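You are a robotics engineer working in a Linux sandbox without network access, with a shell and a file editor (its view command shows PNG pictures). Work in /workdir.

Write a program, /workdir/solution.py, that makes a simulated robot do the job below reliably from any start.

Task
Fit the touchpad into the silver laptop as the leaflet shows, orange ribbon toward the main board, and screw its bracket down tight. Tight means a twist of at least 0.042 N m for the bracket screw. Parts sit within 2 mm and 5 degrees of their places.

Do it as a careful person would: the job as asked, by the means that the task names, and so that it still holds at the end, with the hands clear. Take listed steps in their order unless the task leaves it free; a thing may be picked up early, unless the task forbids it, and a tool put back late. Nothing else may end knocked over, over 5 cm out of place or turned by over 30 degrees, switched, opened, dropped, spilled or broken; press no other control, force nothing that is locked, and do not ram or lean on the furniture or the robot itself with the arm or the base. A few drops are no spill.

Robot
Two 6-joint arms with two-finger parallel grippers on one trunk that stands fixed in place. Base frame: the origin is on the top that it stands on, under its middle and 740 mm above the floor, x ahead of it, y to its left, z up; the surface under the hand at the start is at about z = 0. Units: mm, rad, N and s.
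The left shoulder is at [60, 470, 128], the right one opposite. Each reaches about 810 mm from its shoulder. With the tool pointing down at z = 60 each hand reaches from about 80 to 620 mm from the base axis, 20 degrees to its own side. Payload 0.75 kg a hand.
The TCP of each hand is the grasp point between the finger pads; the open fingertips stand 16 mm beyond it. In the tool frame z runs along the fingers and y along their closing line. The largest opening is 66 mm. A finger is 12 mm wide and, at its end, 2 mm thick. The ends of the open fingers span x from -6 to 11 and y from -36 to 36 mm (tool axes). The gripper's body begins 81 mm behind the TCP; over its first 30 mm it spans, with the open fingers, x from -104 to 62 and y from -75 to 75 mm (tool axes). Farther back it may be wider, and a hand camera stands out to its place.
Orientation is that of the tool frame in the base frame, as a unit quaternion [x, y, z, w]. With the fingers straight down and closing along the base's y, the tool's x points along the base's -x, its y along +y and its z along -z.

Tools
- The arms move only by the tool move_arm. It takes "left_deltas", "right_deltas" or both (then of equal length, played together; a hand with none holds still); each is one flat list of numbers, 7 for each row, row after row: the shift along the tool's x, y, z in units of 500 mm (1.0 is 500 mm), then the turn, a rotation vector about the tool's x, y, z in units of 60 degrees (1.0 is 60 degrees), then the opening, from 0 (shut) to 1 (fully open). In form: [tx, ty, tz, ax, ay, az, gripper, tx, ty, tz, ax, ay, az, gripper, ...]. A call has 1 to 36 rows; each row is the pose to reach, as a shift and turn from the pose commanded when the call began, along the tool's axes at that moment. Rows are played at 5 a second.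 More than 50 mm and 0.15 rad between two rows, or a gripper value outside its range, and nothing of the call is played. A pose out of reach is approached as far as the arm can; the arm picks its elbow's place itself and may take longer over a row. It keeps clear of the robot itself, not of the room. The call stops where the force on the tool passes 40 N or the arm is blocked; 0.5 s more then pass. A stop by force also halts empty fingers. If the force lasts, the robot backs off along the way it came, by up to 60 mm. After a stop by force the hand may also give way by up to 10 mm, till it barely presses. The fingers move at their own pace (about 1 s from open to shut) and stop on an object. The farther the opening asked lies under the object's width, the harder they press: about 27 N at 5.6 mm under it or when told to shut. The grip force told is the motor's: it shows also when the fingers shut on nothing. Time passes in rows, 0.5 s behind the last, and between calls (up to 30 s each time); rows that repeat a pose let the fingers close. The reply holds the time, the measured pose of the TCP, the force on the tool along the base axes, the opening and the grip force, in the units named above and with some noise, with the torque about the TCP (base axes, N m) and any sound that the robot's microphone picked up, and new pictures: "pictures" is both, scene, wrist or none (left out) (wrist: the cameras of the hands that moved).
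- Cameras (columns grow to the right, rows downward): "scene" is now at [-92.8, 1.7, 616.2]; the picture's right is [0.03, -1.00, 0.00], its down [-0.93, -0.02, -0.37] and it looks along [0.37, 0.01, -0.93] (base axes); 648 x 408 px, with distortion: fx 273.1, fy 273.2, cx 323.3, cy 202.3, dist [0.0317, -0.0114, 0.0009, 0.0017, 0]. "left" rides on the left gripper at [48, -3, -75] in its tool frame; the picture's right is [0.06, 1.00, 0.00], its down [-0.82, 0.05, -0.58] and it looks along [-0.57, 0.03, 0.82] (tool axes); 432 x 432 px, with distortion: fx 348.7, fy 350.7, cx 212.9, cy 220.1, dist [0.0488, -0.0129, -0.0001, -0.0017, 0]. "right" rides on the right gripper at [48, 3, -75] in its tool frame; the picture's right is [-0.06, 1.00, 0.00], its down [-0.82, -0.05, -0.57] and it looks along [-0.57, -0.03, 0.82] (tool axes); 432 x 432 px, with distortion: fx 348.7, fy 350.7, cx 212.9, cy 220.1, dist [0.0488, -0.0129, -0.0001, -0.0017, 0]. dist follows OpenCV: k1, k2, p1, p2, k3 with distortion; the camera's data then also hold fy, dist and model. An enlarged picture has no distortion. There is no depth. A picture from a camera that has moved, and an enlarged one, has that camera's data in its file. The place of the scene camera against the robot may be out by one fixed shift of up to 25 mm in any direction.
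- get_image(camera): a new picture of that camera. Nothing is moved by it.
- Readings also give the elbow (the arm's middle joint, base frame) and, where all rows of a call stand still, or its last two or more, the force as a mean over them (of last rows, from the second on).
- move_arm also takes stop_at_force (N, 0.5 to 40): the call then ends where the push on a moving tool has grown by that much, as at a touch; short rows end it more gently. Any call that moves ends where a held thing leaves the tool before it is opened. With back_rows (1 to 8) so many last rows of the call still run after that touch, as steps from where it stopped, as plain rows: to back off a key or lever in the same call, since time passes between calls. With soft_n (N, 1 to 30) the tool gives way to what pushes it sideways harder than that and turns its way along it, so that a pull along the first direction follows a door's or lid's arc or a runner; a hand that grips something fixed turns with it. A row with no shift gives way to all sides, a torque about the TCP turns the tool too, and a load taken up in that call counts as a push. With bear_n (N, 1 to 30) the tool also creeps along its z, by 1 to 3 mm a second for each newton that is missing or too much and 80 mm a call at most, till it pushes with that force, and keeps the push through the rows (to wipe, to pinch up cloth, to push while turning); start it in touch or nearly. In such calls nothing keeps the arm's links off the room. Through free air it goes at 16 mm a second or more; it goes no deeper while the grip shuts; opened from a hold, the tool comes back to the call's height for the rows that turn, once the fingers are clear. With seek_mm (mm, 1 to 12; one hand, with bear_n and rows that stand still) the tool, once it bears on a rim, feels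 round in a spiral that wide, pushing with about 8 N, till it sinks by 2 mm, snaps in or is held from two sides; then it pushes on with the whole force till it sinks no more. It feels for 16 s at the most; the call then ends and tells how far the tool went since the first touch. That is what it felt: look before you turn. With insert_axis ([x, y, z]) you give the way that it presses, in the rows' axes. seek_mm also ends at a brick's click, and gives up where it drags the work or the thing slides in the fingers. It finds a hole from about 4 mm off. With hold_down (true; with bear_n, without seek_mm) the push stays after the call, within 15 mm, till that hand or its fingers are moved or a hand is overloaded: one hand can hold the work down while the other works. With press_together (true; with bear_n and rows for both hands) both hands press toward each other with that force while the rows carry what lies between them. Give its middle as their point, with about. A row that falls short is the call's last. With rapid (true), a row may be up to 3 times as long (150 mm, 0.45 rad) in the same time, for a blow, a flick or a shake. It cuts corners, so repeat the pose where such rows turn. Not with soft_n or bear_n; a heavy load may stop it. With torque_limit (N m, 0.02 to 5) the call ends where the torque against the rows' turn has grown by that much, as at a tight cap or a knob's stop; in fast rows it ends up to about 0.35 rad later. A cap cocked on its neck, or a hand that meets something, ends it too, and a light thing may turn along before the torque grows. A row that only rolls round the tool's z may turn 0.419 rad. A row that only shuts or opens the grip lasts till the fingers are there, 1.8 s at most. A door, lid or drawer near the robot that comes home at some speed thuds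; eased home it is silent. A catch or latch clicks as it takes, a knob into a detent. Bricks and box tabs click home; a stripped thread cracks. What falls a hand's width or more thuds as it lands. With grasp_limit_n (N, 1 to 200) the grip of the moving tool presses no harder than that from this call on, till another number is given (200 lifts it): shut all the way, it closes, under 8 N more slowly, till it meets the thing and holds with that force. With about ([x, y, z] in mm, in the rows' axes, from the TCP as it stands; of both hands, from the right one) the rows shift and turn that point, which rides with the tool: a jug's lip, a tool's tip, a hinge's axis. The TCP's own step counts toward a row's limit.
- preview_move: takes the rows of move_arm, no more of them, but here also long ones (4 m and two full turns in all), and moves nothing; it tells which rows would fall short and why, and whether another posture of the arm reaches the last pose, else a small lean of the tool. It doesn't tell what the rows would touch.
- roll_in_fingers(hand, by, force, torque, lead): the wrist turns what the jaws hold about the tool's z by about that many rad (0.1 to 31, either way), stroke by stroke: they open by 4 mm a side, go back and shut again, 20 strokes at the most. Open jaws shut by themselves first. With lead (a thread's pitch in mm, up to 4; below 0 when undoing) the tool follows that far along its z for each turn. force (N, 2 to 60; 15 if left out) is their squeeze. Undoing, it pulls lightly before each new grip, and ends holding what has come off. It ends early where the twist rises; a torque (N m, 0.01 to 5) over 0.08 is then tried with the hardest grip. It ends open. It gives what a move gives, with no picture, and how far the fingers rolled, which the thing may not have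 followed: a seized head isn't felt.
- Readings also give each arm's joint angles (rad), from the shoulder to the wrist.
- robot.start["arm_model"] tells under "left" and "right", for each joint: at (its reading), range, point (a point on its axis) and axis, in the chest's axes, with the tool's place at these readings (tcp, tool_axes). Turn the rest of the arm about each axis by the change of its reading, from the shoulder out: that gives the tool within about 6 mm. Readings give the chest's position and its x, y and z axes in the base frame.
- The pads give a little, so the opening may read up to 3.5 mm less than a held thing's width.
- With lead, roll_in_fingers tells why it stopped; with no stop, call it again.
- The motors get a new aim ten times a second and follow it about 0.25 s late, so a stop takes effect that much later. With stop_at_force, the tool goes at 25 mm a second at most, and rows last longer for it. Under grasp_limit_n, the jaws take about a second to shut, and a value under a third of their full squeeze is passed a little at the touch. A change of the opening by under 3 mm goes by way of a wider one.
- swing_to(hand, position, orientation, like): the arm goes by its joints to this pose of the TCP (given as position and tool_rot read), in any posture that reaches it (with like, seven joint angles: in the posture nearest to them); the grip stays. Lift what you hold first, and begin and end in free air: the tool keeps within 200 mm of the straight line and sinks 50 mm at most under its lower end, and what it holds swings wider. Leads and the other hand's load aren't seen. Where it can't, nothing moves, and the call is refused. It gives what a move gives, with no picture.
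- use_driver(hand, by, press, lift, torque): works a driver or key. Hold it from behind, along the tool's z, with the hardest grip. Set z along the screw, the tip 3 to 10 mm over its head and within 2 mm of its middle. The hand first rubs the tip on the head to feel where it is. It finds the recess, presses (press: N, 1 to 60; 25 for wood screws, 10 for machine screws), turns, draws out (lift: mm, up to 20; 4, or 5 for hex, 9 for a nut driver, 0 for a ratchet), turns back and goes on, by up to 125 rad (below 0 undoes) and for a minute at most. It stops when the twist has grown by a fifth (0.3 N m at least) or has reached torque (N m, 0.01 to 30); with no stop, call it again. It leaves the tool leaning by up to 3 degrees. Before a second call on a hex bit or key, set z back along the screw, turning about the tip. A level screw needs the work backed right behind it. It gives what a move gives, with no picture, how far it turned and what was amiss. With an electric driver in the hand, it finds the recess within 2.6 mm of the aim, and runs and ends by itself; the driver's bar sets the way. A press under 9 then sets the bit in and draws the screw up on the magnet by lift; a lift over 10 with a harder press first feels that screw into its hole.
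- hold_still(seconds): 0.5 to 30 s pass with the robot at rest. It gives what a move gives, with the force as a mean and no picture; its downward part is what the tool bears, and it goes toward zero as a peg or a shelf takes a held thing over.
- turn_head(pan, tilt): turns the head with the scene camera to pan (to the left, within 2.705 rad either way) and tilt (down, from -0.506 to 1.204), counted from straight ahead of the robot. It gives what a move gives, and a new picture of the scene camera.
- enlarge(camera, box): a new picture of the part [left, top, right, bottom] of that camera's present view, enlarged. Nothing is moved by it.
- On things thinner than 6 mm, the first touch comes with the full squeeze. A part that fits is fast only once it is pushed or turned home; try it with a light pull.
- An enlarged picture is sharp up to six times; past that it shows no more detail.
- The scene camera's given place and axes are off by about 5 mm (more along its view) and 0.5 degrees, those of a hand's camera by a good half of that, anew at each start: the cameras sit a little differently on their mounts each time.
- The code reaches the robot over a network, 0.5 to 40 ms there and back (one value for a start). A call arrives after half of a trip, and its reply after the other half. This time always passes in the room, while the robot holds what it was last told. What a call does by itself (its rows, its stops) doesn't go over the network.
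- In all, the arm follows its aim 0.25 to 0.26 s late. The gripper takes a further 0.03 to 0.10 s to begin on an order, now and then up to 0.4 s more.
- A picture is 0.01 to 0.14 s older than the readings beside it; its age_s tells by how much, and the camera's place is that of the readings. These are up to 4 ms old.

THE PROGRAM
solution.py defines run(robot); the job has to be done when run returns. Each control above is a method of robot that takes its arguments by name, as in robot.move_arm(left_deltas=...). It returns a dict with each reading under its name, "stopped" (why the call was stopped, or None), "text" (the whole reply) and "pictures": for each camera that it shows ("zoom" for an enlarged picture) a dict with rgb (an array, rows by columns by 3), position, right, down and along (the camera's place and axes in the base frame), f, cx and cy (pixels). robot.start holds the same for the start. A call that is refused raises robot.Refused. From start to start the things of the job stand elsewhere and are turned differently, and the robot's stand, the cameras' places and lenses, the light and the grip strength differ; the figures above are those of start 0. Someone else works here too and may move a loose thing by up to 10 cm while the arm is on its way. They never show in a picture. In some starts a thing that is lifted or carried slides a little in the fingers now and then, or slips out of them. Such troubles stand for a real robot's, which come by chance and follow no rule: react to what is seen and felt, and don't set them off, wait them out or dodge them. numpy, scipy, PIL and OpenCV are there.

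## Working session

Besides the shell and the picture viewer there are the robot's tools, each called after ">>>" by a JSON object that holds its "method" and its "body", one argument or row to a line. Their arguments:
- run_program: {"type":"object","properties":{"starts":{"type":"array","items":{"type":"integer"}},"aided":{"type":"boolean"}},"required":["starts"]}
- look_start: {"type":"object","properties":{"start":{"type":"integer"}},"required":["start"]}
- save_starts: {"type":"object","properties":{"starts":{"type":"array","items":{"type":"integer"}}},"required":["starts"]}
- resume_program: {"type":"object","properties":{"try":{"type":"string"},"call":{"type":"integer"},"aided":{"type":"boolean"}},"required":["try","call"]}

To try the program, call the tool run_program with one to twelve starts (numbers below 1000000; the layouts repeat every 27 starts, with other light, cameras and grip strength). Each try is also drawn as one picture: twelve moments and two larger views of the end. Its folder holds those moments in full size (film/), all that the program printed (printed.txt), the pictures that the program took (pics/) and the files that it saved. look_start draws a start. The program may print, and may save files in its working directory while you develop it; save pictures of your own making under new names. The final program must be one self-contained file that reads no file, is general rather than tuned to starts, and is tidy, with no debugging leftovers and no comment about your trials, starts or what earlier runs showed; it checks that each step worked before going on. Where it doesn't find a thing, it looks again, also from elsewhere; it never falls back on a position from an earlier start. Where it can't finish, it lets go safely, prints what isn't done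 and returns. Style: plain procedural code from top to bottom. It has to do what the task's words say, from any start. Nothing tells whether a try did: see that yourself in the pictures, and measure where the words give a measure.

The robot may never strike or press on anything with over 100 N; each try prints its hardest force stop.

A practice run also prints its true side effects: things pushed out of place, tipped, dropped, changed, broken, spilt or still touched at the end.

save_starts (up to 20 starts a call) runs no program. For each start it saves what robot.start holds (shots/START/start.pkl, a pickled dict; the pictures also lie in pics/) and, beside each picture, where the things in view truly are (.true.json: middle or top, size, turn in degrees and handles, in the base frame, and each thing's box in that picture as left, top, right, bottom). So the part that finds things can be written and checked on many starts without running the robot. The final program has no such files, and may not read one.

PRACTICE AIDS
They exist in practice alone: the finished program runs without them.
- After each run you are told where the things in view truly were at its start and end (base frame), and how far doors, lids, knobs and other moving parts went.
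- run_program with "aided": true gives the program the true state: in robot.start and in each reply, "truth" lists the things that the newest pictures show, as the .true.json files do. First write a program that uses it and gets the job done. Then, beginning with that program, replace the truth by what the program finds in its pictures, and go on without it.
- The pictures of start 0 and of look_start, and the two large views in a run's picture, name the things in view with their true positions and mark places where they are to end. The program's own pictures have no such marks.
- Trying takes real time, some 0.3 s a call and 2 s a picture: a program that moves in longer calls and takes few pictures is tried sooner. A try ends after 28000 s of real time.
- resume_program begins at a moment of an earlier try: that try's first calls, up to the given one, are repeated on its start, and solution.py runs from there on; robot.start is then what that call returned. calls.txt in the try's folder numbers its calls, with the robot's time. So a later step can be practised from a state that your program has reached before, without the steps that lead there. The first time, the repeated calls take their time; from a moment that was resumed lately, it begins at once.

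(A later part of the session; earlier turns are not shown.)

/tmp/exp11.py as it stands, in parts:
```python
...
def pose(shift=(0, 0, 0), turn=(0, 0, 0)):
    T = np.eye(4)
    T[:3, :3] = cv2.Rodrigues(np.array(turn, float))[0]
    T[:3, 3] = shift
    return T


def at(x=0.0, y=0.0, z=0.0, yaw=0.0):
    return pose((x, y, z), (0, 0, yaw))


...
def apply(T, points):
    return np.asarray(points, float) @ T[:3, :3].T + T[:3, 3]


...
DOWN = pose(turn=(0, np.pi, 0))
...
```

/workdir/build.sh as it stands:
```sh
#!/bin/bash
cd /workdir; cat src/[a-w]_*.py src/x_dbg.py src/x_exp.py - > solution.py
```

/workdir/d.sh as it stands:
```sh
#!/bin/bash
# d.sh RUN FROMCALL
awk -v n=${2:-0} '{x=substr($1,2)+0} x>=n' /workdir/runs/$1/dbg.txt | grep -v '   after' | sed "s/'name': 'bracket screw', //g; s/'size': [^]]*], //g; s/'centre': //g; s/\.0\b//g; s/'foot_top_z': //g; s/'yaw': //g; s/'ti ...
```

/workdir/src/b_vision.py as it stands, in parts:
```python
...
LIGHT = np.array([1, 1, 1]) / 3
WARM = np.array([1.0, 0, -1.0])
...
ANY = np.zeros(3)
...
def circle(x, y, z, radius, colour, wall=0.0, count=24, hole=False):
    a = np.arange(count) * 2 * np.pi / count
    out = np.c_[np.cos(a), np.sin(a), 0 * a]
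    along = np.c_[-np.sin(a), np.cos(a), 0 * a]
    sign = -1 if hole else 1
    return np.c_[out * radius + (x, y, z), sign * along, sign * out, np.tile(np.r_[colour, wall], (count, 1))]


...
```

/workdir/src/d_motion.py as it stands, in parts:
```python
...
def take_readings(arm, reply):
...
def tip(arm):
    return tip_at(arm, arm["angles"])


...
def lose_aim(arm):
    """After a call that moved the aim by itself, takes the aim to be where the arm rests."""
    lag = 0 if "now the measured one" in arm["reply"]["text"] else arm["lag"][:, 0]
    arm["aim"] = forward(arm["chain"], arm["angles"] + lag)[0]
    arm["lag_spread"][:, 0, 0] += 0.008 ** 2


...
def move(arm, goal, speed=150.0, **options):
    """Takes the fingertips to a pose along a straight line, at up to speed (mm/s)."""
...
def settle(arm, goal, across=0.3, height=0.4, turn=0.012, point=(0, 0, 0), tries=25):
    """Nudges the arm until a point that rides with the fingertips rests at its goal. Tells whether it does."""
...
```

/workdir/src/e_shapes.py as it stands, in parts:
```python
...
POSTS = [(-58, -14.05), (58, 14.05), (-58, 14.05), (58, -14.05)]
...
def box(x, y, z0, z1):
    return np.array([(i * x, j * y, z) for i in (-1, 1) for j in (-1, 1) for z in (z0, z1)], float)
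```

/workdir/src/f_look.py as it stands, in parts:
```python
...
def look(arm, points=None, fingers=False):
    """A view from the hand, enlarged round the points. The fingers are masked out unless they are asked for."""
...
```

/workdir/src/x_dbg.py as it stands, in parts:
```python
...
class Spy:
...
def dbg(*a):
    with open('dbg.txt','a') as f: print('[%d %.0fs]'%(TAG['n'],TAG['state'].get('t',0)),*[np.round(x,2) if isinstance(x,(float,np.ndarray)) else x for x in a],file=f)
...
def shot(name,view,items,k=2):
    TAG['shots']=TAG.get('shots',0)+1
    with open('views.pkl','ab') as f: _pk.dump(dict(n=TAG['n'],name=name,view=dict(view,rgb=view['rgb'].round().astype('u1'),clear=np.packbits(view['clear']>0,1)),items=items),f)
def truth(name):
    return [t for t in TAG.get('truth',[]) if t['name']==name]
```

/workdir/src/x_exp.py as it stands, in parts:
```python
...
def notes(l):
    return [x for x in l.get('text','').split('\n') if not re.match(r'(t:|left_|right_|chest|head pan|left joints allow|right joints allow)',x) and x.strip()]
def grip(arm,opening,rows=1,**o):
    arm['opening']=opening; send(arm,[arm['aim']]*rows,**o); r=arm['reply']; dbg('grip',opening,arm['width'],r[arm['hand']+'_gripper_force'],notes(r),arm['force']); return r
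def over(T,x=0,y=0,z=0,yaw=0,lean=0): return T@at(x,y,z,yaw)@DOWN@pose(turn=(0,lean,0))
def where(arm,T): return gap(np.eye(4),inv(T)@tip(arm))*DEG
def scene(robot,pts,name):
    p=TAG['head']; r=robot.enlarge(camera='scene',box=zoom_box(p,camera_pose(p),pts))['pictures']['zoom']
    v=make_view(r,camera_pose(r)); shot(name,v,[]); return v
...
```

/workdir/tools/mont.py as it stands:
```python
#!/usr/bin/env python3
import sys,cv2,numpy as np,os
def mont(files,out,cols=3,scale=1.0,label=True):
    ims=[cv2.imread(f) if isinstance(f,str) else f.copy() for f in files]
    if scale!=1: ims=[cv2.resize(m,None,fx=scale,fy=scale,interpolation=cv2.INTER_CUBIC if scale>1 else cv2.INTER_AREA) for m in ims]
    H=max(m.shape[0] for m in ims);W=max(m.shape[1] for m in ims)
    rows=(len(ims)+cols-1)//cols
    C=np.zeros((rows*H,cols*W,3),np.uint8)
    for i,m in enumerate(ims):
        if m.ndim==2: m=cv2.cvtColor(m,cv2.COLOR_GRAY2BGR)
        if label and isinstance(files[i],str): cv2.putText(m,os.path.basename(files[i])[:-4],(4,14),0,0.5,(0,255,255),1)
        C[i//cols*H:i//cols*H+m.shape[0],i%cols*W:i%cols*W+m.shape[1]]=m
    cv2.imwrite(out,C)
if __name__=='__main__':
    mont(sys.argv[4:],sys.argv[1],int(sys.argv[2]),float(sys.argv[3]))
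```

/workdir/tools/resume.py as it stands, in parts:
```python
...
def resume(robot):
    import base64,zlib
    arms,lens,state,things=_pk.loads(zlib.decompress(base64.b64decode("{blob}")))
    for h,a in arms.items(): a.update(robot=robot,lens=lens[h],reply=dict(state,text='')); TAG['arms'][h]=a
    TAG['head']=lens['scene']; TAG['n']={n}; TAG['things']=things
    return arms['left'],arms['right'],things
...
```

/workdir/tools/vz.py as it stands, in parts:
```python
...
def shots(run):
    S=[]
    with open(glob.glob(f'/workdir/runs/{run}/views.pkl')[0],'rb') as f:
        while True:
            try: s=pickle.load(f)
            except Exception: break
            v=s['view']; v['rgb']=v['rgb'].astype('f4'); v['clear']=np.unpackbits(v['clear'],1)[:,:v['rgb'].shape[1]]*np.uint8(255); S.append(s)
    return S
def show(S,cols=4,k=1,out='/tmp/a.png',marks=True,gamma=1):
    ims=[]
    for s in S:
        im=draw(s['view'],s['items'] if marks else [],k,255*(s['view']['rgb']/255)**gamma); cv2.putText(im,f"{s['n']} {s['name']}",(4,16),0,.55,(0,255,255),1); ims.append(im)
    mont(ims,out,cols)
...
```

```bash
cd /workdir; cat src/x_dbg.py src/x_exp.py tools/resume.py tools/vz.py tools/ed.py
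```

```text
import pickle as _pk, time as _tm
TAG={'tag':None,'n':0,'t0':_tm.time(),'state':{},'arms':{}}
class Spy:
    def __init__(s,robot):
        s._r=robot; s.start=robot.start; s.Refused=robot.Refused; s._log('start',{},robot.start)
    def _log(s,name,kw,r):
        TAG['state'].update({k:v for k,v in r.items() if k not in('pictures','truth','text','arm_model')})
        if 'truth' in r: TAG['truth']=r['truth']
        d=dict(r); d['what']=('zoom '+kw['camera']) if name=='enlarge' else name; d['kw']=kw; d['tag']=TAG['tag']; d['state']=dict(TAG['state']); d['n']=TAG['n']; d.setdefault('pictures',{})
        d['arms']={h:{k:v for k,v in a.items() if k not in('robot','reply','lens')} for h,a in TAG['arms'].items()}
        if TAG.get('things'): d['things']={k:{a:b for a,b in t.items() if a!='outline'} for k,t in TAG['things'].items()}
        d['real']=_tm.time()-TAG['t0']
        with open('log.pkl','ab') as f: _pk.dump(d,f)
    def __getattr__(s,name):
        def call(**kw):
            r=getattr(s._r,name)(**kw); TAG['n']+=1; s._log(name,kw,r); return r
        return call
def dbg(*a):
    with open('dbg.txt','a') as f: print('[%d %.0fs]'%(TAG['n'],TAG['state'].get('t',0)),*[np.round(x,2) if isinstance(x,(float,np.ndarray)) else x for x in a],file=f)
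np.set_printoptions(suppress=True,linewidth=200)
DEG=np.array([1,1,1,57.3,57.3,57.3])
_make_arm=make_arm
def make_arm(robot,hand):
    a=_make_arm(robot,hand); TAG['arms'][hand]=a; return a

def shot(name,view,items,k=2):
    TAG['shots']=TAG.get('shots',0)+1
    with open('views.pkl','ab') as f: _pk.dump(dict(n=TAG['n'],name=name,view=dict(view,rgb=view['rgb'].round().astype('u1'),clear=np.packbits(view['clear']>0,1)),items=items),f)
def truth(name):
    return [t for t in TAG.get('truth',[]) if t['name']==name]
import re
def notes(l):
    return [x for x in l.get('text','').split('\n') if not re.match(r'(t:|left_|right_|chest|head pan|left joints allow|right joints allow)',x) and x.strip()]
def grip(arm,opening,rows=1,**o):
    arm['opening']=opening; send(arm,[arm['aim']]*rows,**o); r=arm['reply']; dbg('grip',opening,arm['width'],r[arm['hand']+'_gripper_force'],notes(r),arm['force']); return r
def over(T,x=0,y=0,z=0,yaw=0,lean=0): return T@at(x,y,z,yaw)@DOWN@pose(turn=(0,lean,0))
def where(arm,T): return gap(np.eye(4),inv(T)@tip(arm))*DEG
def scene(robot,pts,name):
    p=TAG['head']; r=robot.enlarge(camera='scene',box=zoom_box(p,camera_pose(p),pts))['pictures']['zoom']
    v=make_view(r,camera_pose(r)); shot(name,v,[]); return v
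def thing(n,o,z):
    t=truth(n)[0]; return dict(name=n,outline=o,z=z,pose=at(*t['centre'][:2],z,np.radians(t['yaw'])))
def calib(A,seat):
    s=1 if A['hand']=='right' else -1; yaw=np.pi*(s>0)
    move(A,over(seat['pose'],60*s,0,200,yaw)); move(A,over(seat['pose'],20*s,0,120,yaw))
    assert sight(A,seat,look(A),45,.2,False)
    A['opening']=58
    move(A,over(seat['pose'],105*s,8,17,yaw))
    assert find_fingers(A)
    A['offset_spread']+=np.diag(np.square([.003]*8+[4]*3))
    sight(A,seat,look(A),8,0,False); A['opening']=66
    move(A,over(seat['pose'],30*s,0,50,yaw)); sight(A,seat,look(A),4,0,False)
def parts(robot,A,seat,pad,br):
    for part,depth,w,zf,half in ((pad,4.3,54,4,(48,27)),(br,0,40,5.75,(64,20))):
        for sh,lean in ((3.7,0),(14,0),(24,0),(14,.2),(24,.2),(30,.35)):
            if reaches(A,[over(part['pose'],sh,0,z,0,lean) for z in (80,40,-depth)]): break
        else: raise Exception('reach')
        dbg('shift',sh,lean)
        move(A,over(seat['pose'],-30,0,90)); assert move(A,over(part['pose'],sh,0,80,0,lean))
        assert sight(A,part,look(A),20,.1)
        assert move(A,over(part['pose'],sh,0,20,0,lean)); assert sight(A,part,look(A))
        g=over(part['pose'],sh,0,-depth,0,lean); move(A,g,30); dbg(settle(A,g,.6,.4),where(A,g),A['force'])
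        sight(A,part,look(A))
        grip(A,0); dbg(where(A,g)); assert A['width']>30
        held=inv(tip(A))@part['pose']
        move(A,at(z=70)@g,80)
        if part is br: part['outline']=bracket_outline(ANY)
        move(A,seat['pose']@at(z=80)@inv(held))
        for h in (12,):
            move(A,seat['pose']@at(z=zf+h)@inv(held),80)
            v=look(A); T,sh,_=fit([(v,part['outline'])],tip(A)@held,[5,5,5,.1,.1,.1],3); shot('held',v,[(part['outline'],T)])
            dbg('held',sh,gap(tip(A)@held,T)*DEG); held=inv(tip(A))@T; assert sh>.6
            hide(v,apply(T,box(*half,-4,8 if part is br else 0)),3)
            T,sh,I=fit([(v,seat['outline'])],seat['pose'],[20,20,.3,.003,.003,.01],3); dbg('seat',sh,gap(seat['pose'],T)*DEG); shot('seat',v,[(seat['outline'],T)])
            correct(A,T,seat['pose'],I,False)
        g=seat['pose']@at(z=zf)@inv(held)
        dbg(settle(A,at(z=8)@g,.4,1),where(A,g),A['force'])
        for h in (3,0,-1):
            move(A,at(z=h)@g,10); dbg('lower',h,where(A,g),A['force'],notes(A['reply']))
        v=look(A); shot('down',v,[])
        grip(A,w+8,2)
        move(A,at(z=25)@g,40); A['opening']=66
        seat['outline']=posts_outline() if part is pad else laptop_outline()
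        move(A,over(seat['pose'],-30,0,50)); v=look(A)
        S,sh,_=fit([(v,seat['outline'])],seat['pose'],[20,20,.5,.003,.003,.01],3); dbg('seat',sh,gap(seat['pose'],S)*DEG)
        T,sh,_=fit([(v,part['outline'])],seat['pose']@at(z=zf),FREE,3); dbg('placed',sh,gap(np.eye(4),inv(S)@T)*DEG); shot('placed',v,[(part['outline'],T),(seat['outline'],S)])
        seat['outline']=np.vstack([seat['outline'],moved(part['outline'],at(z=zf))]) if part is br else seat['outline']
    move(A,over(seat['pose'],-60,0,160)); move(A,at(200,260,200,-np.pi/2)@DOWN)
def begin(robot):
    A,B=make_arm(robot,'left'),make_arm(robot,'right')
    TAG['head']=robot.turn_head(pan=0,tilt=1.2)['pictures']['scene']
    T=dict(pad=thing('green touchpad',pad_outline(),16),br=thing('touchpad bracket',bracket_outline(LIGHT),13.2),drv=thing('small screwdriver',None,144),rack=thing('screw rack',rack_outline(),10))
    T['seat']=dict(name='seat',outline=seat_outline(),z=9.3,pose=at(140,30,9.3,-np.pi/2))
    TAG['things']=T
    move(B,at(200,-260,260,np.pi/2)@DOWN)
    calib(A,T['seat']); parts(robot,A,T['seat'],T['pad'],T['br'])
    scene(robot,apply(T['seat']['pose'],box(70,40,0,0)),'seat')
    calib(B,T['seat'])
    return A,B,T

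def play(B,rows,**o):
    flat=[]
    for z,a,w in rows: flat+=[0,0,z/500,0,0,a/(np.pi/3),w/66]
    r=B['robot'].move_arm(right_deltas=[float(v) for v in flat],**o); take_readings(B,r); B['aim']=B['aim']@at(z=z,yaw=a); B['opening']=w
    if r['stopped'] or 'out of reach' in r['text']: lose_aim(B)
    return r
import sys,base64,zlib
sys.path.insert(0,'/workdir')
from tools.lg import *
L=load(sys.argv[1]); n=int(sys.argv[2])
arms=L[min(n+1,len(L)-1)]['arms']
lens={c:dict(p,rgb=np.zeros(p['rgb'].shape,'u1')) for c,p in L[0]['pictures'].items()}
head=[l for l in L[:n+1] if l['what']=='turn_head'][-1]['pictures']['scene']; lens['scene']=dict(head,rgb=lens['scene']['rgb'])
blob=base64.b64encode(zlib.compress(pickle.dumps((arms,lens,L[n]['state'],L[min(n+1,len(L)-1)].get('things'))))).decode()
print(f'''
def resume(robot):
    import base64,zlib
    arms,lens,state,things=_pk.loads(zlib.decompress(base64.b64decode("{blob}")))
    for h,a in arms.items(): a.update(robot=robot,lens=lens[h],reply=dict(state,text='')); TAG['arms'][h]=a
    TAG['head']=lens['scene']; TAG['n']={n}; TAG['things']=things
    return arms['left'],arms['right'],things
''')
from tools.lg import *
def dbg(*a): pass
def shot(*a,**k): pass
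DEG=np.array([1,1,1,57.3,57.3,57.3]); TAG={}
for f in sorted(glob.glob('/workdir/src/[a-w]_*.py')): exec(compile(open(f).read(),f,'exec'))
def campose(p):
    T=np.eye(4); U,_,V=np.linalg.svd(np.c_[p['right'],p['down'],p['along']]); T[:3,:3]=U@V; T[:3,3]=p['position']; return T
def draw(view,items,k=2,raw=None):
    im=np.clip(view['rgb'][:,:,::-1] if raw is None else raw[:,:,::-1],0,255).astype('u1').copy()
    e=cv2.morphologyEx(view['clear'],cv2.MORPH_GRADIENT,np.ones((2,2),'u1'))>0; im[e]=(255,128,0)
    im=cv2.resize(im,None,fx=k,fy=k,interpolation=cv2.INTER_CUBIC)
    for o,T in items:
        _,px,n,d,s=lay_out(view,o,T)
        for p,ok,dd in zip(px,s,d):
            if abs(p).max()<5000: cv2.circle(im,tuple(int(v) for v in (((p+.5)*k-.5)*8).round()),8,((0,0,255) if dd<1 else (0,255,255)) if ok else (255,0,255),-1,cv2.LINE_AA,3)
    return im
from scipy.optimize import least_squares
def bundle(views,Ts,build,par,free,rounds=3,span=3,slack=[30]*3+[.2]*3,priors=None,reach=0.5,minshare=.5):
    par=dict(par)
    for r in range(rounds):
        H=np.zeros((len(free),)*2); g=np.zeros(len(free)); allr=[]
        for i,v in enumerate(views):
            vs=v if isinstance(v,list) else [v]
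            pr=None if priors is None else priors[i]
            Ts[i],sh,_=fit([(v,build(par,v)) for v in vs],Ts[i],slack,reach,pr)
            if sh<minshare: continue
            A=[np.zeros((6,len(free)))];B=[np.diag(2/np.array(slack))];R=[np.zeros(6) if pr is None else 2*gap(np.eye(4),inv(Ts[i])@pr)/slack]
            for v in vs:
                o=build(par,v); os_=[build({**par,k:par[k]+1e-4},v) for k in free]
                pts,px,n,d,s=lay_out(v,o,Ts[i])
                sc=v['f']/np.median(project(v,apply(Ts[i],pts))[1])
                off=find_edges(v,px,n,o[:,9:12],max(span,span*sc/6)); ok=s&np.isfinite(off)&(d<2.5)
                sg=np.hypot(max(.35,.04*sc)*span/3,d)[ok]; res=off[ok]/sg; w=1/np.sqrt(1+(res/2)**2)/sg
                def dv(P,T): return ((project(v,apply(T,P))[0]-px)*n).sum(1)[ok]
                A.append(np.array([dv(pts+(q[:,:3]-o[:,:3] if len(q)==len(o) else 0),Ts[i])/1e-4 for q in os_]).T*w[:,None])
                B.append(np.array([dv(pts,Ts[i]@pose(e[:3],e[3:]))/1e-5 for e in np.eye(6)*1e-5]).T*w[:,None]); R.append(off[ok]*w); allr.append(off[ok])
            A,B,R=np.vstack(A),np.vstack(B),np.concatenate(R)
            Q=np.linalg.qr(B)[0]; A-=Q@(Q.T@A); H+=A.T@A; g+=A.T@R
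        H+=np.eye(len(free)); dlt=np.linalg.solve(H,g)
        for k,x in zip(free,dlt): par[k]+=x
    sd=np.sqrt(np.diag(np.linalg.inv(H)))
    print('mad px %.3f'%np.median(np.abs(np.concatenate(allr))),' '.join(f'{k}={par[k]:.2f}({s:.2f})' for k,s in zip(free,sd)))
    return par
def tool(s,h):
    return pose(s[h+'_position'],Rot.from_quat(s[h+'_tool_rot']).as_rotvec())
def fuse(ch,s,h):
    q=np.array(s[h+'_joint angles'])[JOINTS]; T,J=forward(ch,q); w=1/np.array([.06]*3+[.0008]*3)
    A=np.vstack([J*w[:,None],np.eye(6)/.0006]); return q+np.linalg.lstsq(A,np.r_[gap(T,tool(s,h))*w,np.zeros(6)],rcond=None)[0],J,q
def table(L,ch,h):
    D=[]
    for l in L:
        if h+'_position' not in l: continue
        q,J,qr=fuse(ch,l,h); C=np.eye(4);C[:3,3],C[:3,:3]=l['cmd'][h]; qc=backward(ch,C,q)
        D.append((np.full(6,l['t']),qc,q,J.T@np.r_[np.array(l[h+'_wrist_force'])/1000,l[h+'_moment']],qr))
    return np.array(D)

def shots(run):
    S=[]
    with open(glob.glob(f'/workdir/runs/{run}/views.pkl')[0],'rb') as f:
        while True:
            try: s=pickle.load(f)
            except Exception: break
            v=s['view']; v['rgb']=v['rgb'].astype('f4'); v['clear']=np.unpackbits(v['clear'],1)[:,:v['rgb'].shape[1]]*np.uint8(255); S.append(s)
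    return S
def show(S,cols=4,k=1,out='/tmp/a.png',marks=True,gamma=1):
    ims=[]
    for s in S:
        im=draw(s['view'],s['items'] if marks else [],k,255*(s['view']['rgb']/255)**gamma); cv2.putText(im,f"{s['n']} {s['name']}",(4,16),0,.55,(0,255,255),1); ims.append(im)
    mont(ims,out,cols)
import re
def notes(l):
    return [x for x in l.get('text','').split('\n') if not re.match(r'(t:|left_|right_|chest|head pan|left joints allow|right joints allow)',x) and x.strip()]
def sub(f,*pairs):
    f='/workdir/src/'+f if not f.startswith('/') else f
    s=open(f).read()
    for a,b in zip(pairs[::2],pairs[1::2]):
        assert s.count(a)==1,(s.count(a),a)
        s=s.replace(a,b)
    open(f,'w').write(s)
def redef(f,name,text):
    import re
    f='/workdir/src/'+f; s=open(f).read(); a=s.index('def '+name+'(')
    m=re.search(r'\n(?=[^\s)])',s[a:]); b=a+m.end() if m else len(s)
    open(f,'w').write(s[:a]+(text.strip('\n')+'\n\n\n' if text else '')+s[b:])
```

```bash
cd /workdir; ls runs; sed -n '/^def run/,$p' solution.py; for r in 015_start0 016_start0; do ls runs/$r; done; cat tools/lg.py
```

```text
003_start4
004_start0
005_start0
006_start0
007_start0
007_start2
007_start3
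007_start9
008_start0
009_start3
010_start3
011_start0
011_start3
012_start0
013_start0
013_start3
014_start0
014_start3
015_start0
015_start3
016_start0
017_start0
018_start0
019_start0
def run(robot):
    robot=Spy(robot); A,B,_=resume(robot); take_readings(B,robot.start); lose_aim(B); B['opening']=12
    move(A,at(200,260,200,-np.pi/2)@DOWN)
    seat=at(139,28,9.3,-np.pi/2); hole=seat@at(*POSTS[1],5.2)
    head=circle(0,0,0,3.24,-LIGHT,4,48)
    def rep(n): 
        r=B['reply']; dbg(n,where(B,hole)[:3],B['angles'][5],B['force'],r['right_moment'][2],B['width'],r['right_gripper_force'],[x[:60] for x in notes(r)],[(t['yaw'],t['centre'][2]) for t in truth('bracket screw') if t['centre'][1]>-100])
    def centre():
        nonlocal hole
        g=over(hole,0,0,1.3,np.pi+1.6); move(B,g)
        v=look(B,apply(hole,box(12,12,0,0))); H,sh,_=fit([(v,head)],hole@at(z=4.2),[5,5,.1,.001,.001,.001],2); shot('head',v,[(head,H)]); hole=H@at(z=-4.2)
        settle(B,over(hole,0,0,1.3,np.pi+1.6)@at(-1,-.7),.5,.4,.05)
    centre()
    for tq in (.02,.03,.04):
        play(B,[(0,.41*k,12) for k in range(1,5)],torque_limit=tq); rep('free %g'%tq); centre()
    for tq,st in ((.03,.41),(.04,.41),(.05,.41),(.06,.41),(.07,.41),(.08,.41),(.09,.41),(.1,.41),(.12,.41),(.15,.41),(.15,.41),(.05,.2),(.06,.2),(.07,.2),(.07,.41),(.08,.41),(.3,.8),(.3,.8)):
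        play(B,[(0,0,0)],grasp_limit_n=200)
        try: play(B,[(0,st*k,0) for k in range(1,round(1.64/st)+1)],torque_limit=tq,rapid=st>.5); rep('turn %g %g'%(st,tq))
        except robot.Refused as e: dbg(e)
        play(B,[(0,0,12),(0,0,12)])
        centre()
    r=robot.roll_in_fingers(hand='right',by=2,force=60,torque=0.06,lead=0.5); take_readings(B,r); lose_aim(B); rep('roll')
calls.txt
dbg.txt
film
film.png
log.pkl
pics
printed.txt
solution.py
views.pkl
calls.txt
dbg.txt
film
film.png
log.pkl
pics
printed.txt
solution.py
views.pkl
import pickle,sys,os,glob,numpy as np,cv2
sys.path.insert(0,'/workdir/tools')
from mont import mont
from plot import plot
from scipy.spatial.transform import Rotation as Rot
np.set_printoptions(suppress=True,linewidth=200,precision=3)
def load(run):
    L=[]
    with open(f'/workdir/runs/{run}/log.pkl','rb') as f:
        while True:
            try: L.append(pickle.load(f))
            except Exception: break
    return L
def pics(L,tag=None,cam=None):
    out=[]
    for i,l in enumerate(L):
        if 'zoom' in l['pictures'] and (tag is None or l['tag']==tag) and (cam is None or l['what']=='zoom '+cam):
            p=dict(l['pictures']['zoom']); p['state']=l['state']; p['cam']=l['what'][5:]; p['i']=i; p['tag']=l['tag']; p['cmd']=l.get('cmd'); out.append(p)
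    return out
def bgr(p): return np.ascontiguousarray(p['rgb'][:,:,::-1])
```

View /workdir/start0/pics/000_scene.png

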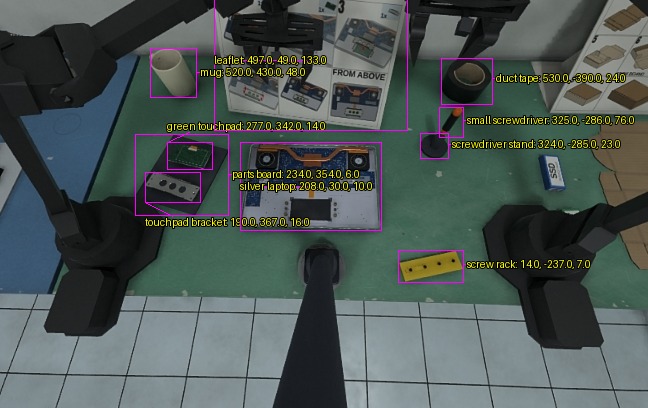

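```bash
cd /workdir; cat > /tmp/run.py <<'E'
def run(robot):
    robot=Spy(robot); A,B,_=resume(robot); take_readings(B,robot.start); lose_aim(B); B['opening']=12
    seat=at(139,28,9.3,-np.pi/2); hole=seat@at(*POSTS[1],5.2)
    head=circle(0,0,0,3.24,-LIGHT,4,48)
    def rep(n): 
        r=B['reply']; dbg(n,where(B,hole),B['angles'][5],B['force'],r['right_moment'][2],B['width'],r['right_gripper_force'],notes(r),[(t['yaw'],t['centre']) for t in truth('bracket screw') if t['centre'][1]>-100],truth('small screwdriver'),truth('screwdriver stand'),truth('silver laptop'))
    move(B,at(z=40)@tip(B)); B['opening']=40
    Y=.6
    move(B,at(200,-150,200,Y)@DOWN)
    D=at(326,-286.5,144)
    move(B,over(D,0,0,40,Y)); shot('drv',look(B),[])
    move(B,over(D,0,0,10,Y)); v=look(B); cap=circle(0,0,0,8.3,WARM,0,48); shot('drv',v,[(cap,D)])
    g=over(D,0,0,-45,Y); move(B,g,50); settle(B,g); v=look(B); shot('drv',v,[(cap,D),(circle(0,0,9-144,33.5,-LIGHT,9,48),D),(circle(0,0,46-144,12,-LIGHT,9,48),D)]); rep('at')
    grip(B,0,grasp_limit_n=200); shot('held',look(B),[]); rep('gripped')
    move(B,at(z=60)@g,40); shot('held',look(B),[]); rep('lifted')
    P=np.array([0,0,136-45.])
    shot('tip',look(B,apply(tip(B)@pose(P),box(15,15,-10,10))),[(circle(0,0,0,2,ANY),tip(B)@pose(P))])
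    g=over(hole,0,0,4.2+6+P[2],np.pi); move(B,at(z=40)@g); move(B,g,50); settle(B,g,point=P)
    shot('tip',look(B,apply(tip(B)@pose(P),box(15,15,-10,10))),[(circle(0,0,0,2,ANY),tip(B)@pose(P)),(head,hole@at(z=4.2))]); shot('all',look(B),[]); rep('over')
    scene(robot,apply(hole,box(20,20,0,20)),'scene')
E
(python3 tools/resume.py 015_start0 133; cat /tmp/run.py) | ./build.sh; sed -n '205,210p' runs/016_start0/calls.txt | cut -c1-150; sed -n '205,212p' runs/019_start0/calls.txt | cut -c1-150
```

```text
205 219.2 s move_arm
206 219.2 s enlarge
207 220.3 s move_arm
208 222.7 s move_arm
209 224.4 s move_arm
210 224.4 s enlarge
205 219.2 s move_arm
206 219.2 s enlarge
207 220.3 s move_arm
208 223.5 s move_arm
209 228.7 s move_arm
210 228.7 s enlarge
211 229.4 s move_arm
212 230.2 s move_arm
```

>>> {"method": "resume_program", "body": {
  "try": "016_start0",
  "call": 207,
  "aided": true
}}

```text
start 0: the program ran to its end; ended at 268 s after 55 calls; force stops 0; side effects: tp driver is still touched; picture: runs/020_start0/film.png
truly, at the start (base frame, mm): green touchpad middle [277.0, 342.0, 14.0], turned -103.0 degrees; touchpad bracket middle [190.0, 367.0, 16.0], turned -108.0 degrees; leaflet middle [497.0, 49.0, 133.0], turned -97.0 degrees; small screwdriver middle [325.0, -286.0, 76.0], turned -85.0 degrees; silver laptop middle [208.0, 30.0, 10.0], turned -90.0 degrees; screwdriver stand middle [324.0, -285.0, 23.0], turned -85.0 degrees; parts board middle [234.0, 354.0, 6.0], turned -106.0 degrees; duct tape middle [530.0, -390.0, 24.0], turned -90.0 degrees; screw rack middle [14.0, -237.0, 7.0], turned -77.0 degrees; mug middle [520.0, 430.0, 48.0], turned 60.0 degrees
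truly, at the end (base frame, mm): green touchpad middle [139.0, 28.0, 11.0], turned -90.0 degrees; touchpad bracket middle [138.0, 28.0, 18.0], turned -90.0 degrees; bracket screw middle [153.0, -30.0, 14.0], turned -34.0 degrees; bracket screw middle [10.0, -221.0, 14.0], turned -77.0 degrees; bracket screw middle [17.0, -252.0, 14.0], turned -77.0 degrees; small screwdriver middle [153.0, -30.0, 96.0], turned -30.0 degrees; silver laptop middle [207.0, 29.0, 10.0], turned -90.0 degrees; parts board middle [234.0, 354.0, 6.0], turned -106.0 degrees; screw rack middle [14.0, -236.0, 7.0], turned -77.0 degrees; screwdriver stand middle [324.0, -285.0, 23.0], turned -85.0 degrees; leaflet middle [497.0, 49.0, 133.0], turned -97.0 degrees
truly, parts that move: flat brown box left lid wing turns from 90 (shut) to 0 (open) degrees: 0 at the start, 0 to 0 on the way, 0 at the end; flat brown box left back ear turns from 90 (shut) to 0 (open) degrees: 0 at the start, 0 to 0 on the way, 0 at the end
```

```bash
cd /workdir; ./d.sh 020_start0 0 700; python3 - <<E
from tools.vz import *
S=shots('020_start0'); show(S,3,1,gamma=.7)
E
```

```text
[153 240s] at [ 256.8 173.17 84.34 -159.27 83.75 0.59] -0.07 [ 4.6 3.5 -0.6] 0.04 40.3 0 [] [(-34, [153, -30, 14])] [{'name': 'small screwdriver', [325, -286, 76], -85, 1, [8, 144]}] [{'name': 'screwdriver stand', [324, -285, 23], -85, 0, [0, 46]}] [{'name': 'silver laptop', [207, 29, 10], -90, 0, [0, 19]}]
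[154 241s] grip 0 17.7 26.9 [] [5.1 4.2 0.4]
[155 241s] gripped [256.55 172.89 84.35 159.33 -83.74 -0.67] -0.07 [5.1 4.2 0.4] -0.02 17.7 26.9 [] [(-34, [153, -30, 14])] [{'name': 'small screwdriver', [324, -285, 76], -86, 0, [8, 144]}] [{'name': 'screwdriver stand', [324, -285, 23], -85, 0, [0, 46]}] [{'name': 'silver laptop', [207, 29, 10], -90, 0, [0, 19]}]
[157 244s] lifted [256.81 171.89 141.35 159.07 -83.73 -0.11] -0.06 [ 0.3 0.4 -6. ] 0.04 17.7 26.6 [] [(-34, [153, -30, 14])] [{'name': 'small screwdriver', [324, -286, 133], -86, 1, [65, 201]}] [{'name': 'screwdriver stand', [324, -285, 23], -85, 0, [0, 46]}] [{'name': 'silver laptop', [207, 29, 10], -90, 0, [0, 19]}]
[187 268s] over [ 0.67 0.56 101.52 179.89 0.23 -0.04] -0.29 [2.3 3.5 2.7] 0.02 17.7 27.3 [] [(-34, [153, -30, 14])] [{'name': 'small screwdriver', [153, -30, 96], -30, 0, [28, 164]}] [{'name': 'screwdriver stand', [324, -285, 23], -85, 0, [0, 46]}] [{'name': 'silver laptop', [207, 29, 10], -90, 0, [0, 19]}]
```

View /tmp/a.png

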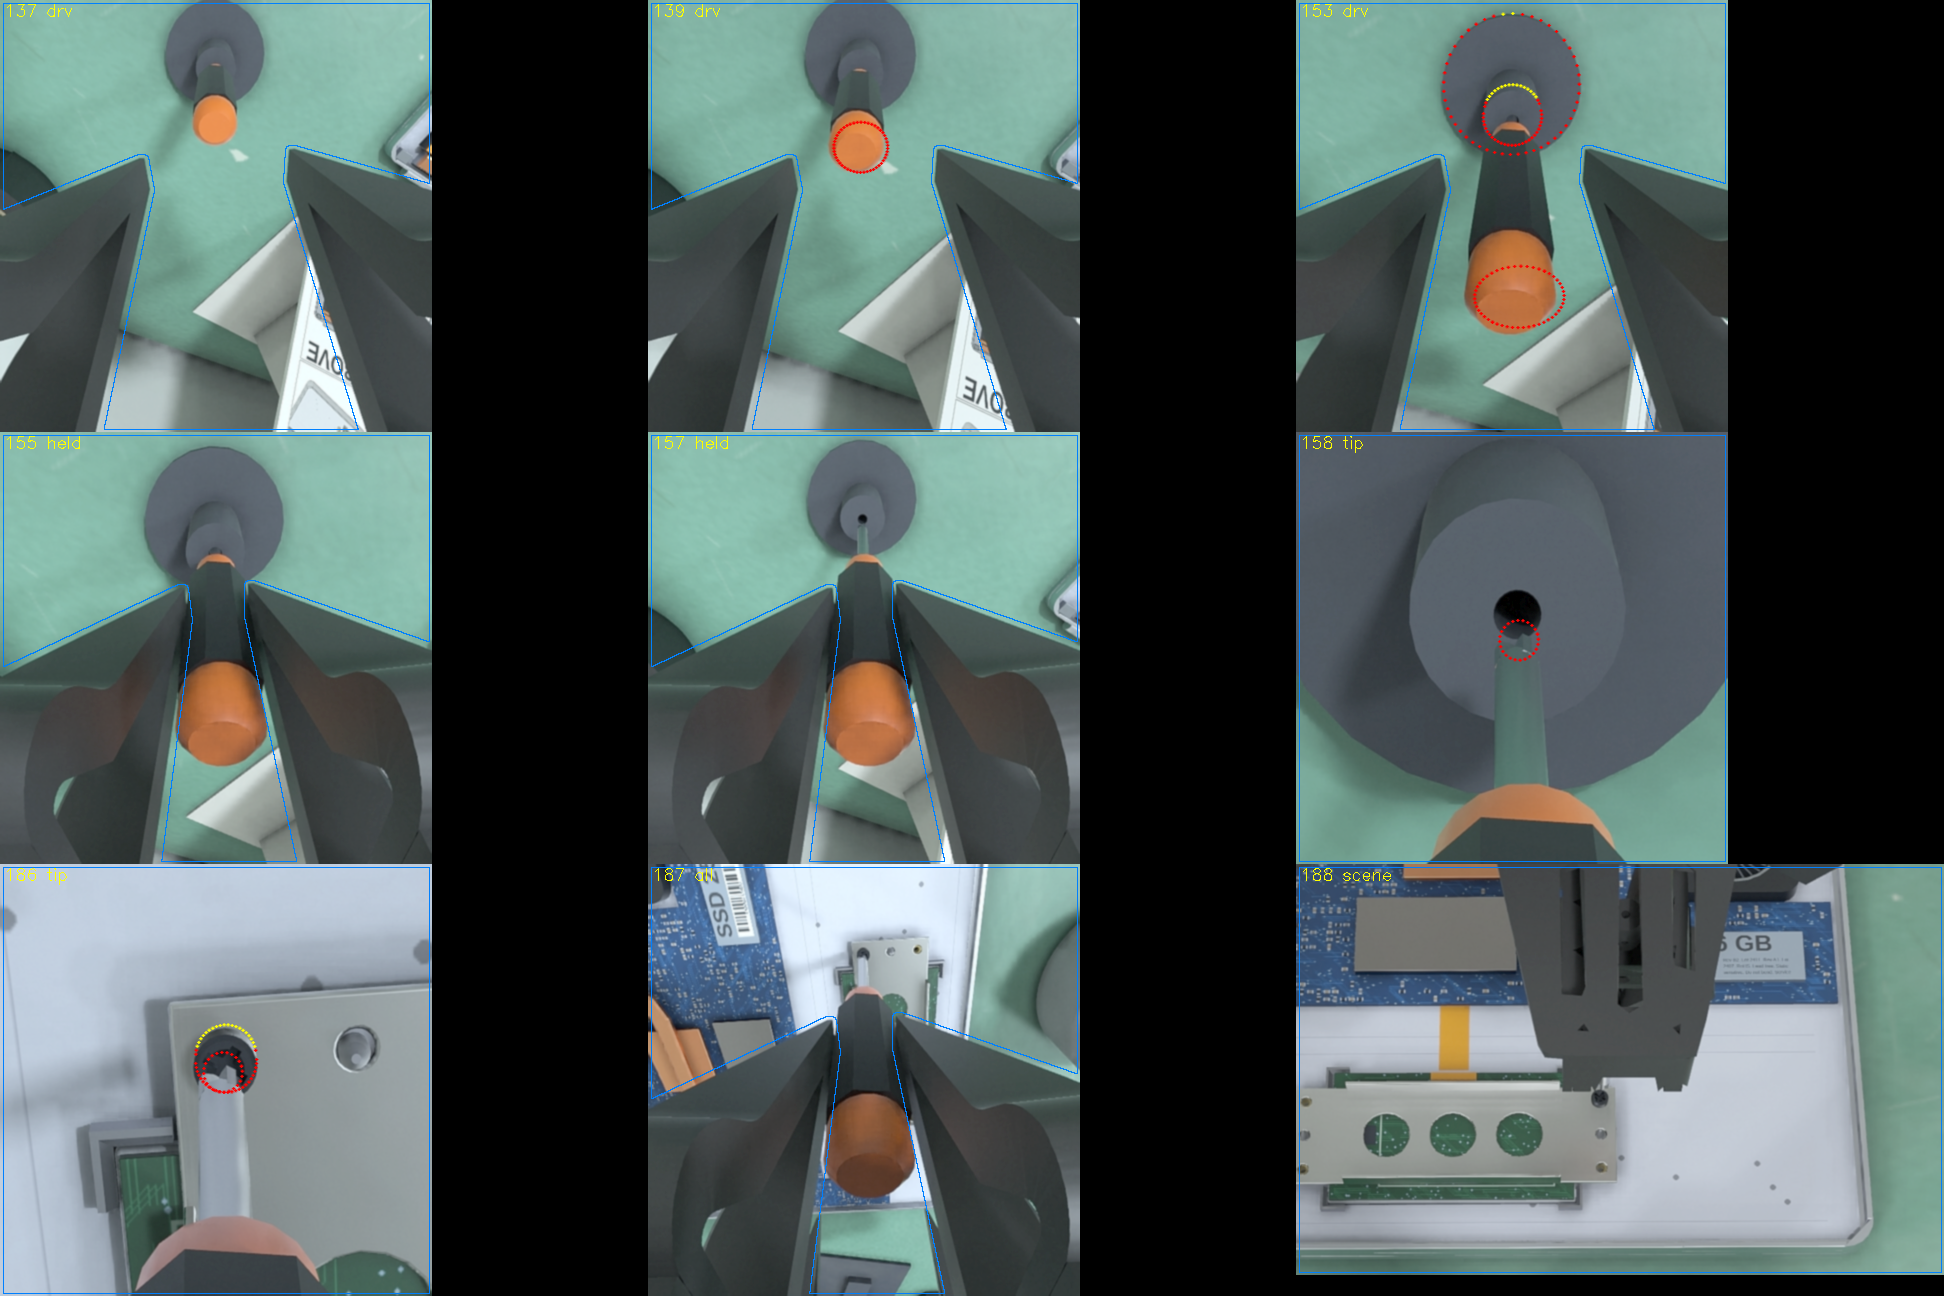

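```bash
cd /workdir; tail -2 runs/020_start0/calls.txt; cat > /tmp/run.py <<'E'
def run(robot):
    robot=Spy(robot); A,B,_=resume(robot); take_readings(B,robot.hold_still(seconds=.5)); lose_aim(B); B['opening']=0
    seat=at(139,28,9.3,-np.pi/2); hole=seat@at(*POSTS[1],5.2)
    head=circle(0,0,0,3.24,-LIGHT,4,48)
    def rep(n): 
        r=B['reply']; dbg(n,where(B,hole),B['angles'][5],B['force'],r['right_moment'][2],B['width'],r['right_gripper_force'],notes(r),[(t['yaw'],t['centre'],t['tilt']) for n in ('bracket screw','small screwdriver','silver laptop') for t in truth(n) if t['centre'][1]>-100])
    P=np.array([0,0,136-48.])
    def see(): shot('tip',look(B,apply(tip(B)@pose(P),box(15,15,-10,10))),[(circle(0,0,0,2,ANY),tip(B)@pose(P)),(head,hole@at(z=4.2))])
    for tq in (.03,.06,.06,.09):
        g=over(hole,0,0,4.2+6+P[2],np.pi); move(B,g,50); settle(B,g,.8,1,point=P,tries=6)
        see(); rep('over')
        r=robot.use_driver(hand='right',by=20,press=10,lift=4,torque=tq); take_readings(B,r); lose_aim(B); see(); rep('driven %g'%tq); dbg([k for k in r])
E
(python3 tools/resume.py 015_start0 133; cat /tmp/run.py) | ./build.sh
```

```text
261 268.2 s enlarge
262 268.2 s enlarge
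```

>>> {"method": "resume_program", "body": {
  "try": "020_start0",
  "call": 262,
  "aided": true
}}

```text
start 0: the program ran to its end; ended at 368 s after 35 calls; force stops 0; side effects: tp driver is still touched; picture: runs/021_start0/film.png
truly, at the start (base frame, mm): green touchpad middle [277.0, 342.0, 14.0], turned -103.0 degrees; touchpad bracket middle [190.0, 367.0, 16.0], turned -108.0 degrees; leaflet middle [497.0, 49.0, 133.0], turned -97.0 degrees; small screwdriver middle [325.0, -286.0, 76.0], turned -85.0 degrees; silver laptop middle [208.0, 30.0, 10.0], turned -90.0 degrees; screwdriver stand middle [324.0, -285.0, 23.0], turned -85.0 degrees; parts board middle [234.0, 354.0, 6.0], turned -106.0 degrees; duct tape middle [530.0, -390.0, 24.0], turned -90.0 degrees; screw rack middle [14.0, -237.0, 7.0], turned -77.0 degrees; mug middle [520.0, 430.0, 48.0], turned 60.0 degrees
truly, at the end (base frame, mm): green touchpad middle [139.0, 29.0, 11.0], turned -90.0 degrees; touchpad bracket middle [138.0, 28.0, 18.0], turned -90.0 degrees; bracket screw middle [153.0, -30.0, 14.0], turned -60.0 degrees; bracket screw middle [10.0, -221.0, 14.0], turned -77.0 degrees; bracket screw middle [17.0, -252.0, 14.0], turned -77.0 degrees; small screwdriver middle [158.0, -29.0, 69.0], turned -56.0 degrees; silver laptop middle [208.0, 29.0, 10.0], turned -90.0 degrees; screw rack middle [14.0, -236.0, 7.0], turned -77.0 degrees; parts board middle [234.0, 354.0, 6.0], turned -106.0 degrees; screwdriver stand middle [324.0, -285.0, 23.0], turned -85.0 degrees; leaflet middle [497.0, 49.0, 133.0], turned -97.0 degrees
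truly, parts that move: flat brown box left lid wing turns from 90 (shut) to 0 (open) degrees: 0 at the start, 0 to 0 on the way, 0 at the end; flat brown box left back ear turns from 90 (shut) to 0 (open) degrees: 0 at the start, 0 to 0 on the way, 0 at the end
```

```bash
cd /workdir; ./d.sh 021_start0 0 900; python3 - <<E
from tools.vz import *
S=shots('021_start0'); show(S,4,1,gamma=.7)
E
```

```text
[140 273s] over [ 1.07 0.28 97.37 -180. -0.19 0.36] -0.28 [-1.8 -7.8 -1.4] -0.03 17.7 27.3 [] [(-34, [153, -30, 14], 0), (-30, [153, -31, 92], 0), (-90, [207, 29, 10], 0)]
[142 297s] driven 0.03 [ -3.66 -21.27 84.91 -142.9 82.12 11.06] 1.03 [-1.2 7.3 5.7] -0.15 17.7 26.9 ['turned: 0.052', 'stopped: the twist has grown'] [(-87, [153, -30, 14], 0), (-88, [137, -27, 82], 14), (-90, [208, 29, 10], 0)]
[142 297s] ['stopped', 'text', 't', 'left_position', 'left_tool_rot', 'left_wrist_force', 'left_moment', 'left_gripper_width', 'left_gripper_force', 'left_joint angles', 'left_elbow', 'right_position', 'right_tool_rot', 'right_wrist_force', 'right_moment', 'right_gripper_width', 'right_gripper_force', 'right_joint angles', 'right_elbow', 'chest position', 'chest axes', 'head pan, tilt', 'turned', 'truth', 'pictures']
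[150 306s] over [ 0.14 0.28 96.21 -179.72 -1.05 0.11] -0.29 [ 0.8 6.1 -1.3] -0.01 17.7 27.1 [] [(-60, [153, -30, 14], 0), (-27, [153, -31, 92], 3), (-90, [208, 29, 10], 0)]
[152 328s] driven 0.06 [ -1.96 -7.01 81.51 -148.39 69.03 27.97] 0.97 [-1.1 3.5 5. ] -0.11 17.7 27.4 ['turned: 0.733', 'stopped: the bit has left its recess'] [(-60, [153, -30, 14], 0), (-77, [149, -27, 78], 14), (-90, [208, 29, 10], 0)]
[152 328s] ['stopped', 'text', 't', 'left_position', 'left_tool_rot', 'left_wrist_force', 'left_moment', 'left_gripper_width', 'left_gripper_force', 'left_joint angles', 'left_elbow', 'right_position', 'right_tool_rot', 'right_wrist_force', 'right_moment', 'right_gripper_width', 'right_gripper_force', 'right_joint angles', 'right_elbow', 'chest position', 'chest axes', 'head pan, tilt', 'turned', 'truth', 'pictures']
[158 335s] over [ 0.58 1.35 98.65 179.96 -0.3 -0.47] -0.28 [0.3 3. 3.4] -0.01 17.7 27.1 [] [(-60, [153, -30, 14], 0), (-27, [154, -35, 95], 10), (-90, [208, 29, 10], 0)]
[160 347s] driven 0.06 [ 1.18 -3.2 81.15 -158.02 48.47 30.42] 0.65 [-1.3 5.7 3.2] -0.05 17.7 27 ['turned: 0.559', 'stopped: the bit has left its recess'] [(-60, [153, -30, 14], 0), (-61, [152, -30, 78], 14), (-90, [208, 29, 10], 0)]
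[160 347s] ['stopped', 'text', 't', 'left_position', 'left_tool_rot', 'left_wrist_force', 'left_moment', 'left_gripper_width', 'left_gripper_force', 'left_joint angles', 'left_elbow', 'right_position', 'right_tool_rot', 'right_wrist_force', 'right_moment', 'right_gripper_width', 'right_gripper_force', 'right_joint angles', 'right_elbow', 'chest position', 'chest axes', 'head pan, tilt', 'turned', 'truth', 'pictures']
[166 353s] over [ 0.89 0.98 97.94 179.61 -0.08 -0.25] -0.29 [ 0.1 -0.4 -5.4] -0.01 17.7 27.3 [] [(-60, [153, -30, 14], 0), (-26, [153, -34, 95], 8), (-90, [208, 29, 10], 0)]
[168 368s] driven 0.09 [ 5.93 -1.35 68.49 -158.77 48.84 25.53] 0.62 [ 0.4 0. -5.4] 0.1 17.7 27 ['turned: 0.297', 'stopped: the bit has slid off the head'] [(-60, [153, -30, 14], 0), (-56, [158, -29, 69], 32), (-90, [208, 29, 10], 0)]
[168 368s] ['stopped', 'text', 't', 'left_position', 'left_tool_rot', 'left_wrist_force', 'left_moment', 'left_gripper_width', 'left_gripper_force', 'left_joint angles', 'left_elbow', 'right_position', 'right_tool_rot', 'right_wrist_force', 'right_moment', 'right_gripper_width', 'right_gripper_force', 'right_joint angles', 'right_elbow', 'chest position', 'chest axes', 'head pan, tilt', 'turned', 'truth', 'pictures']
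```

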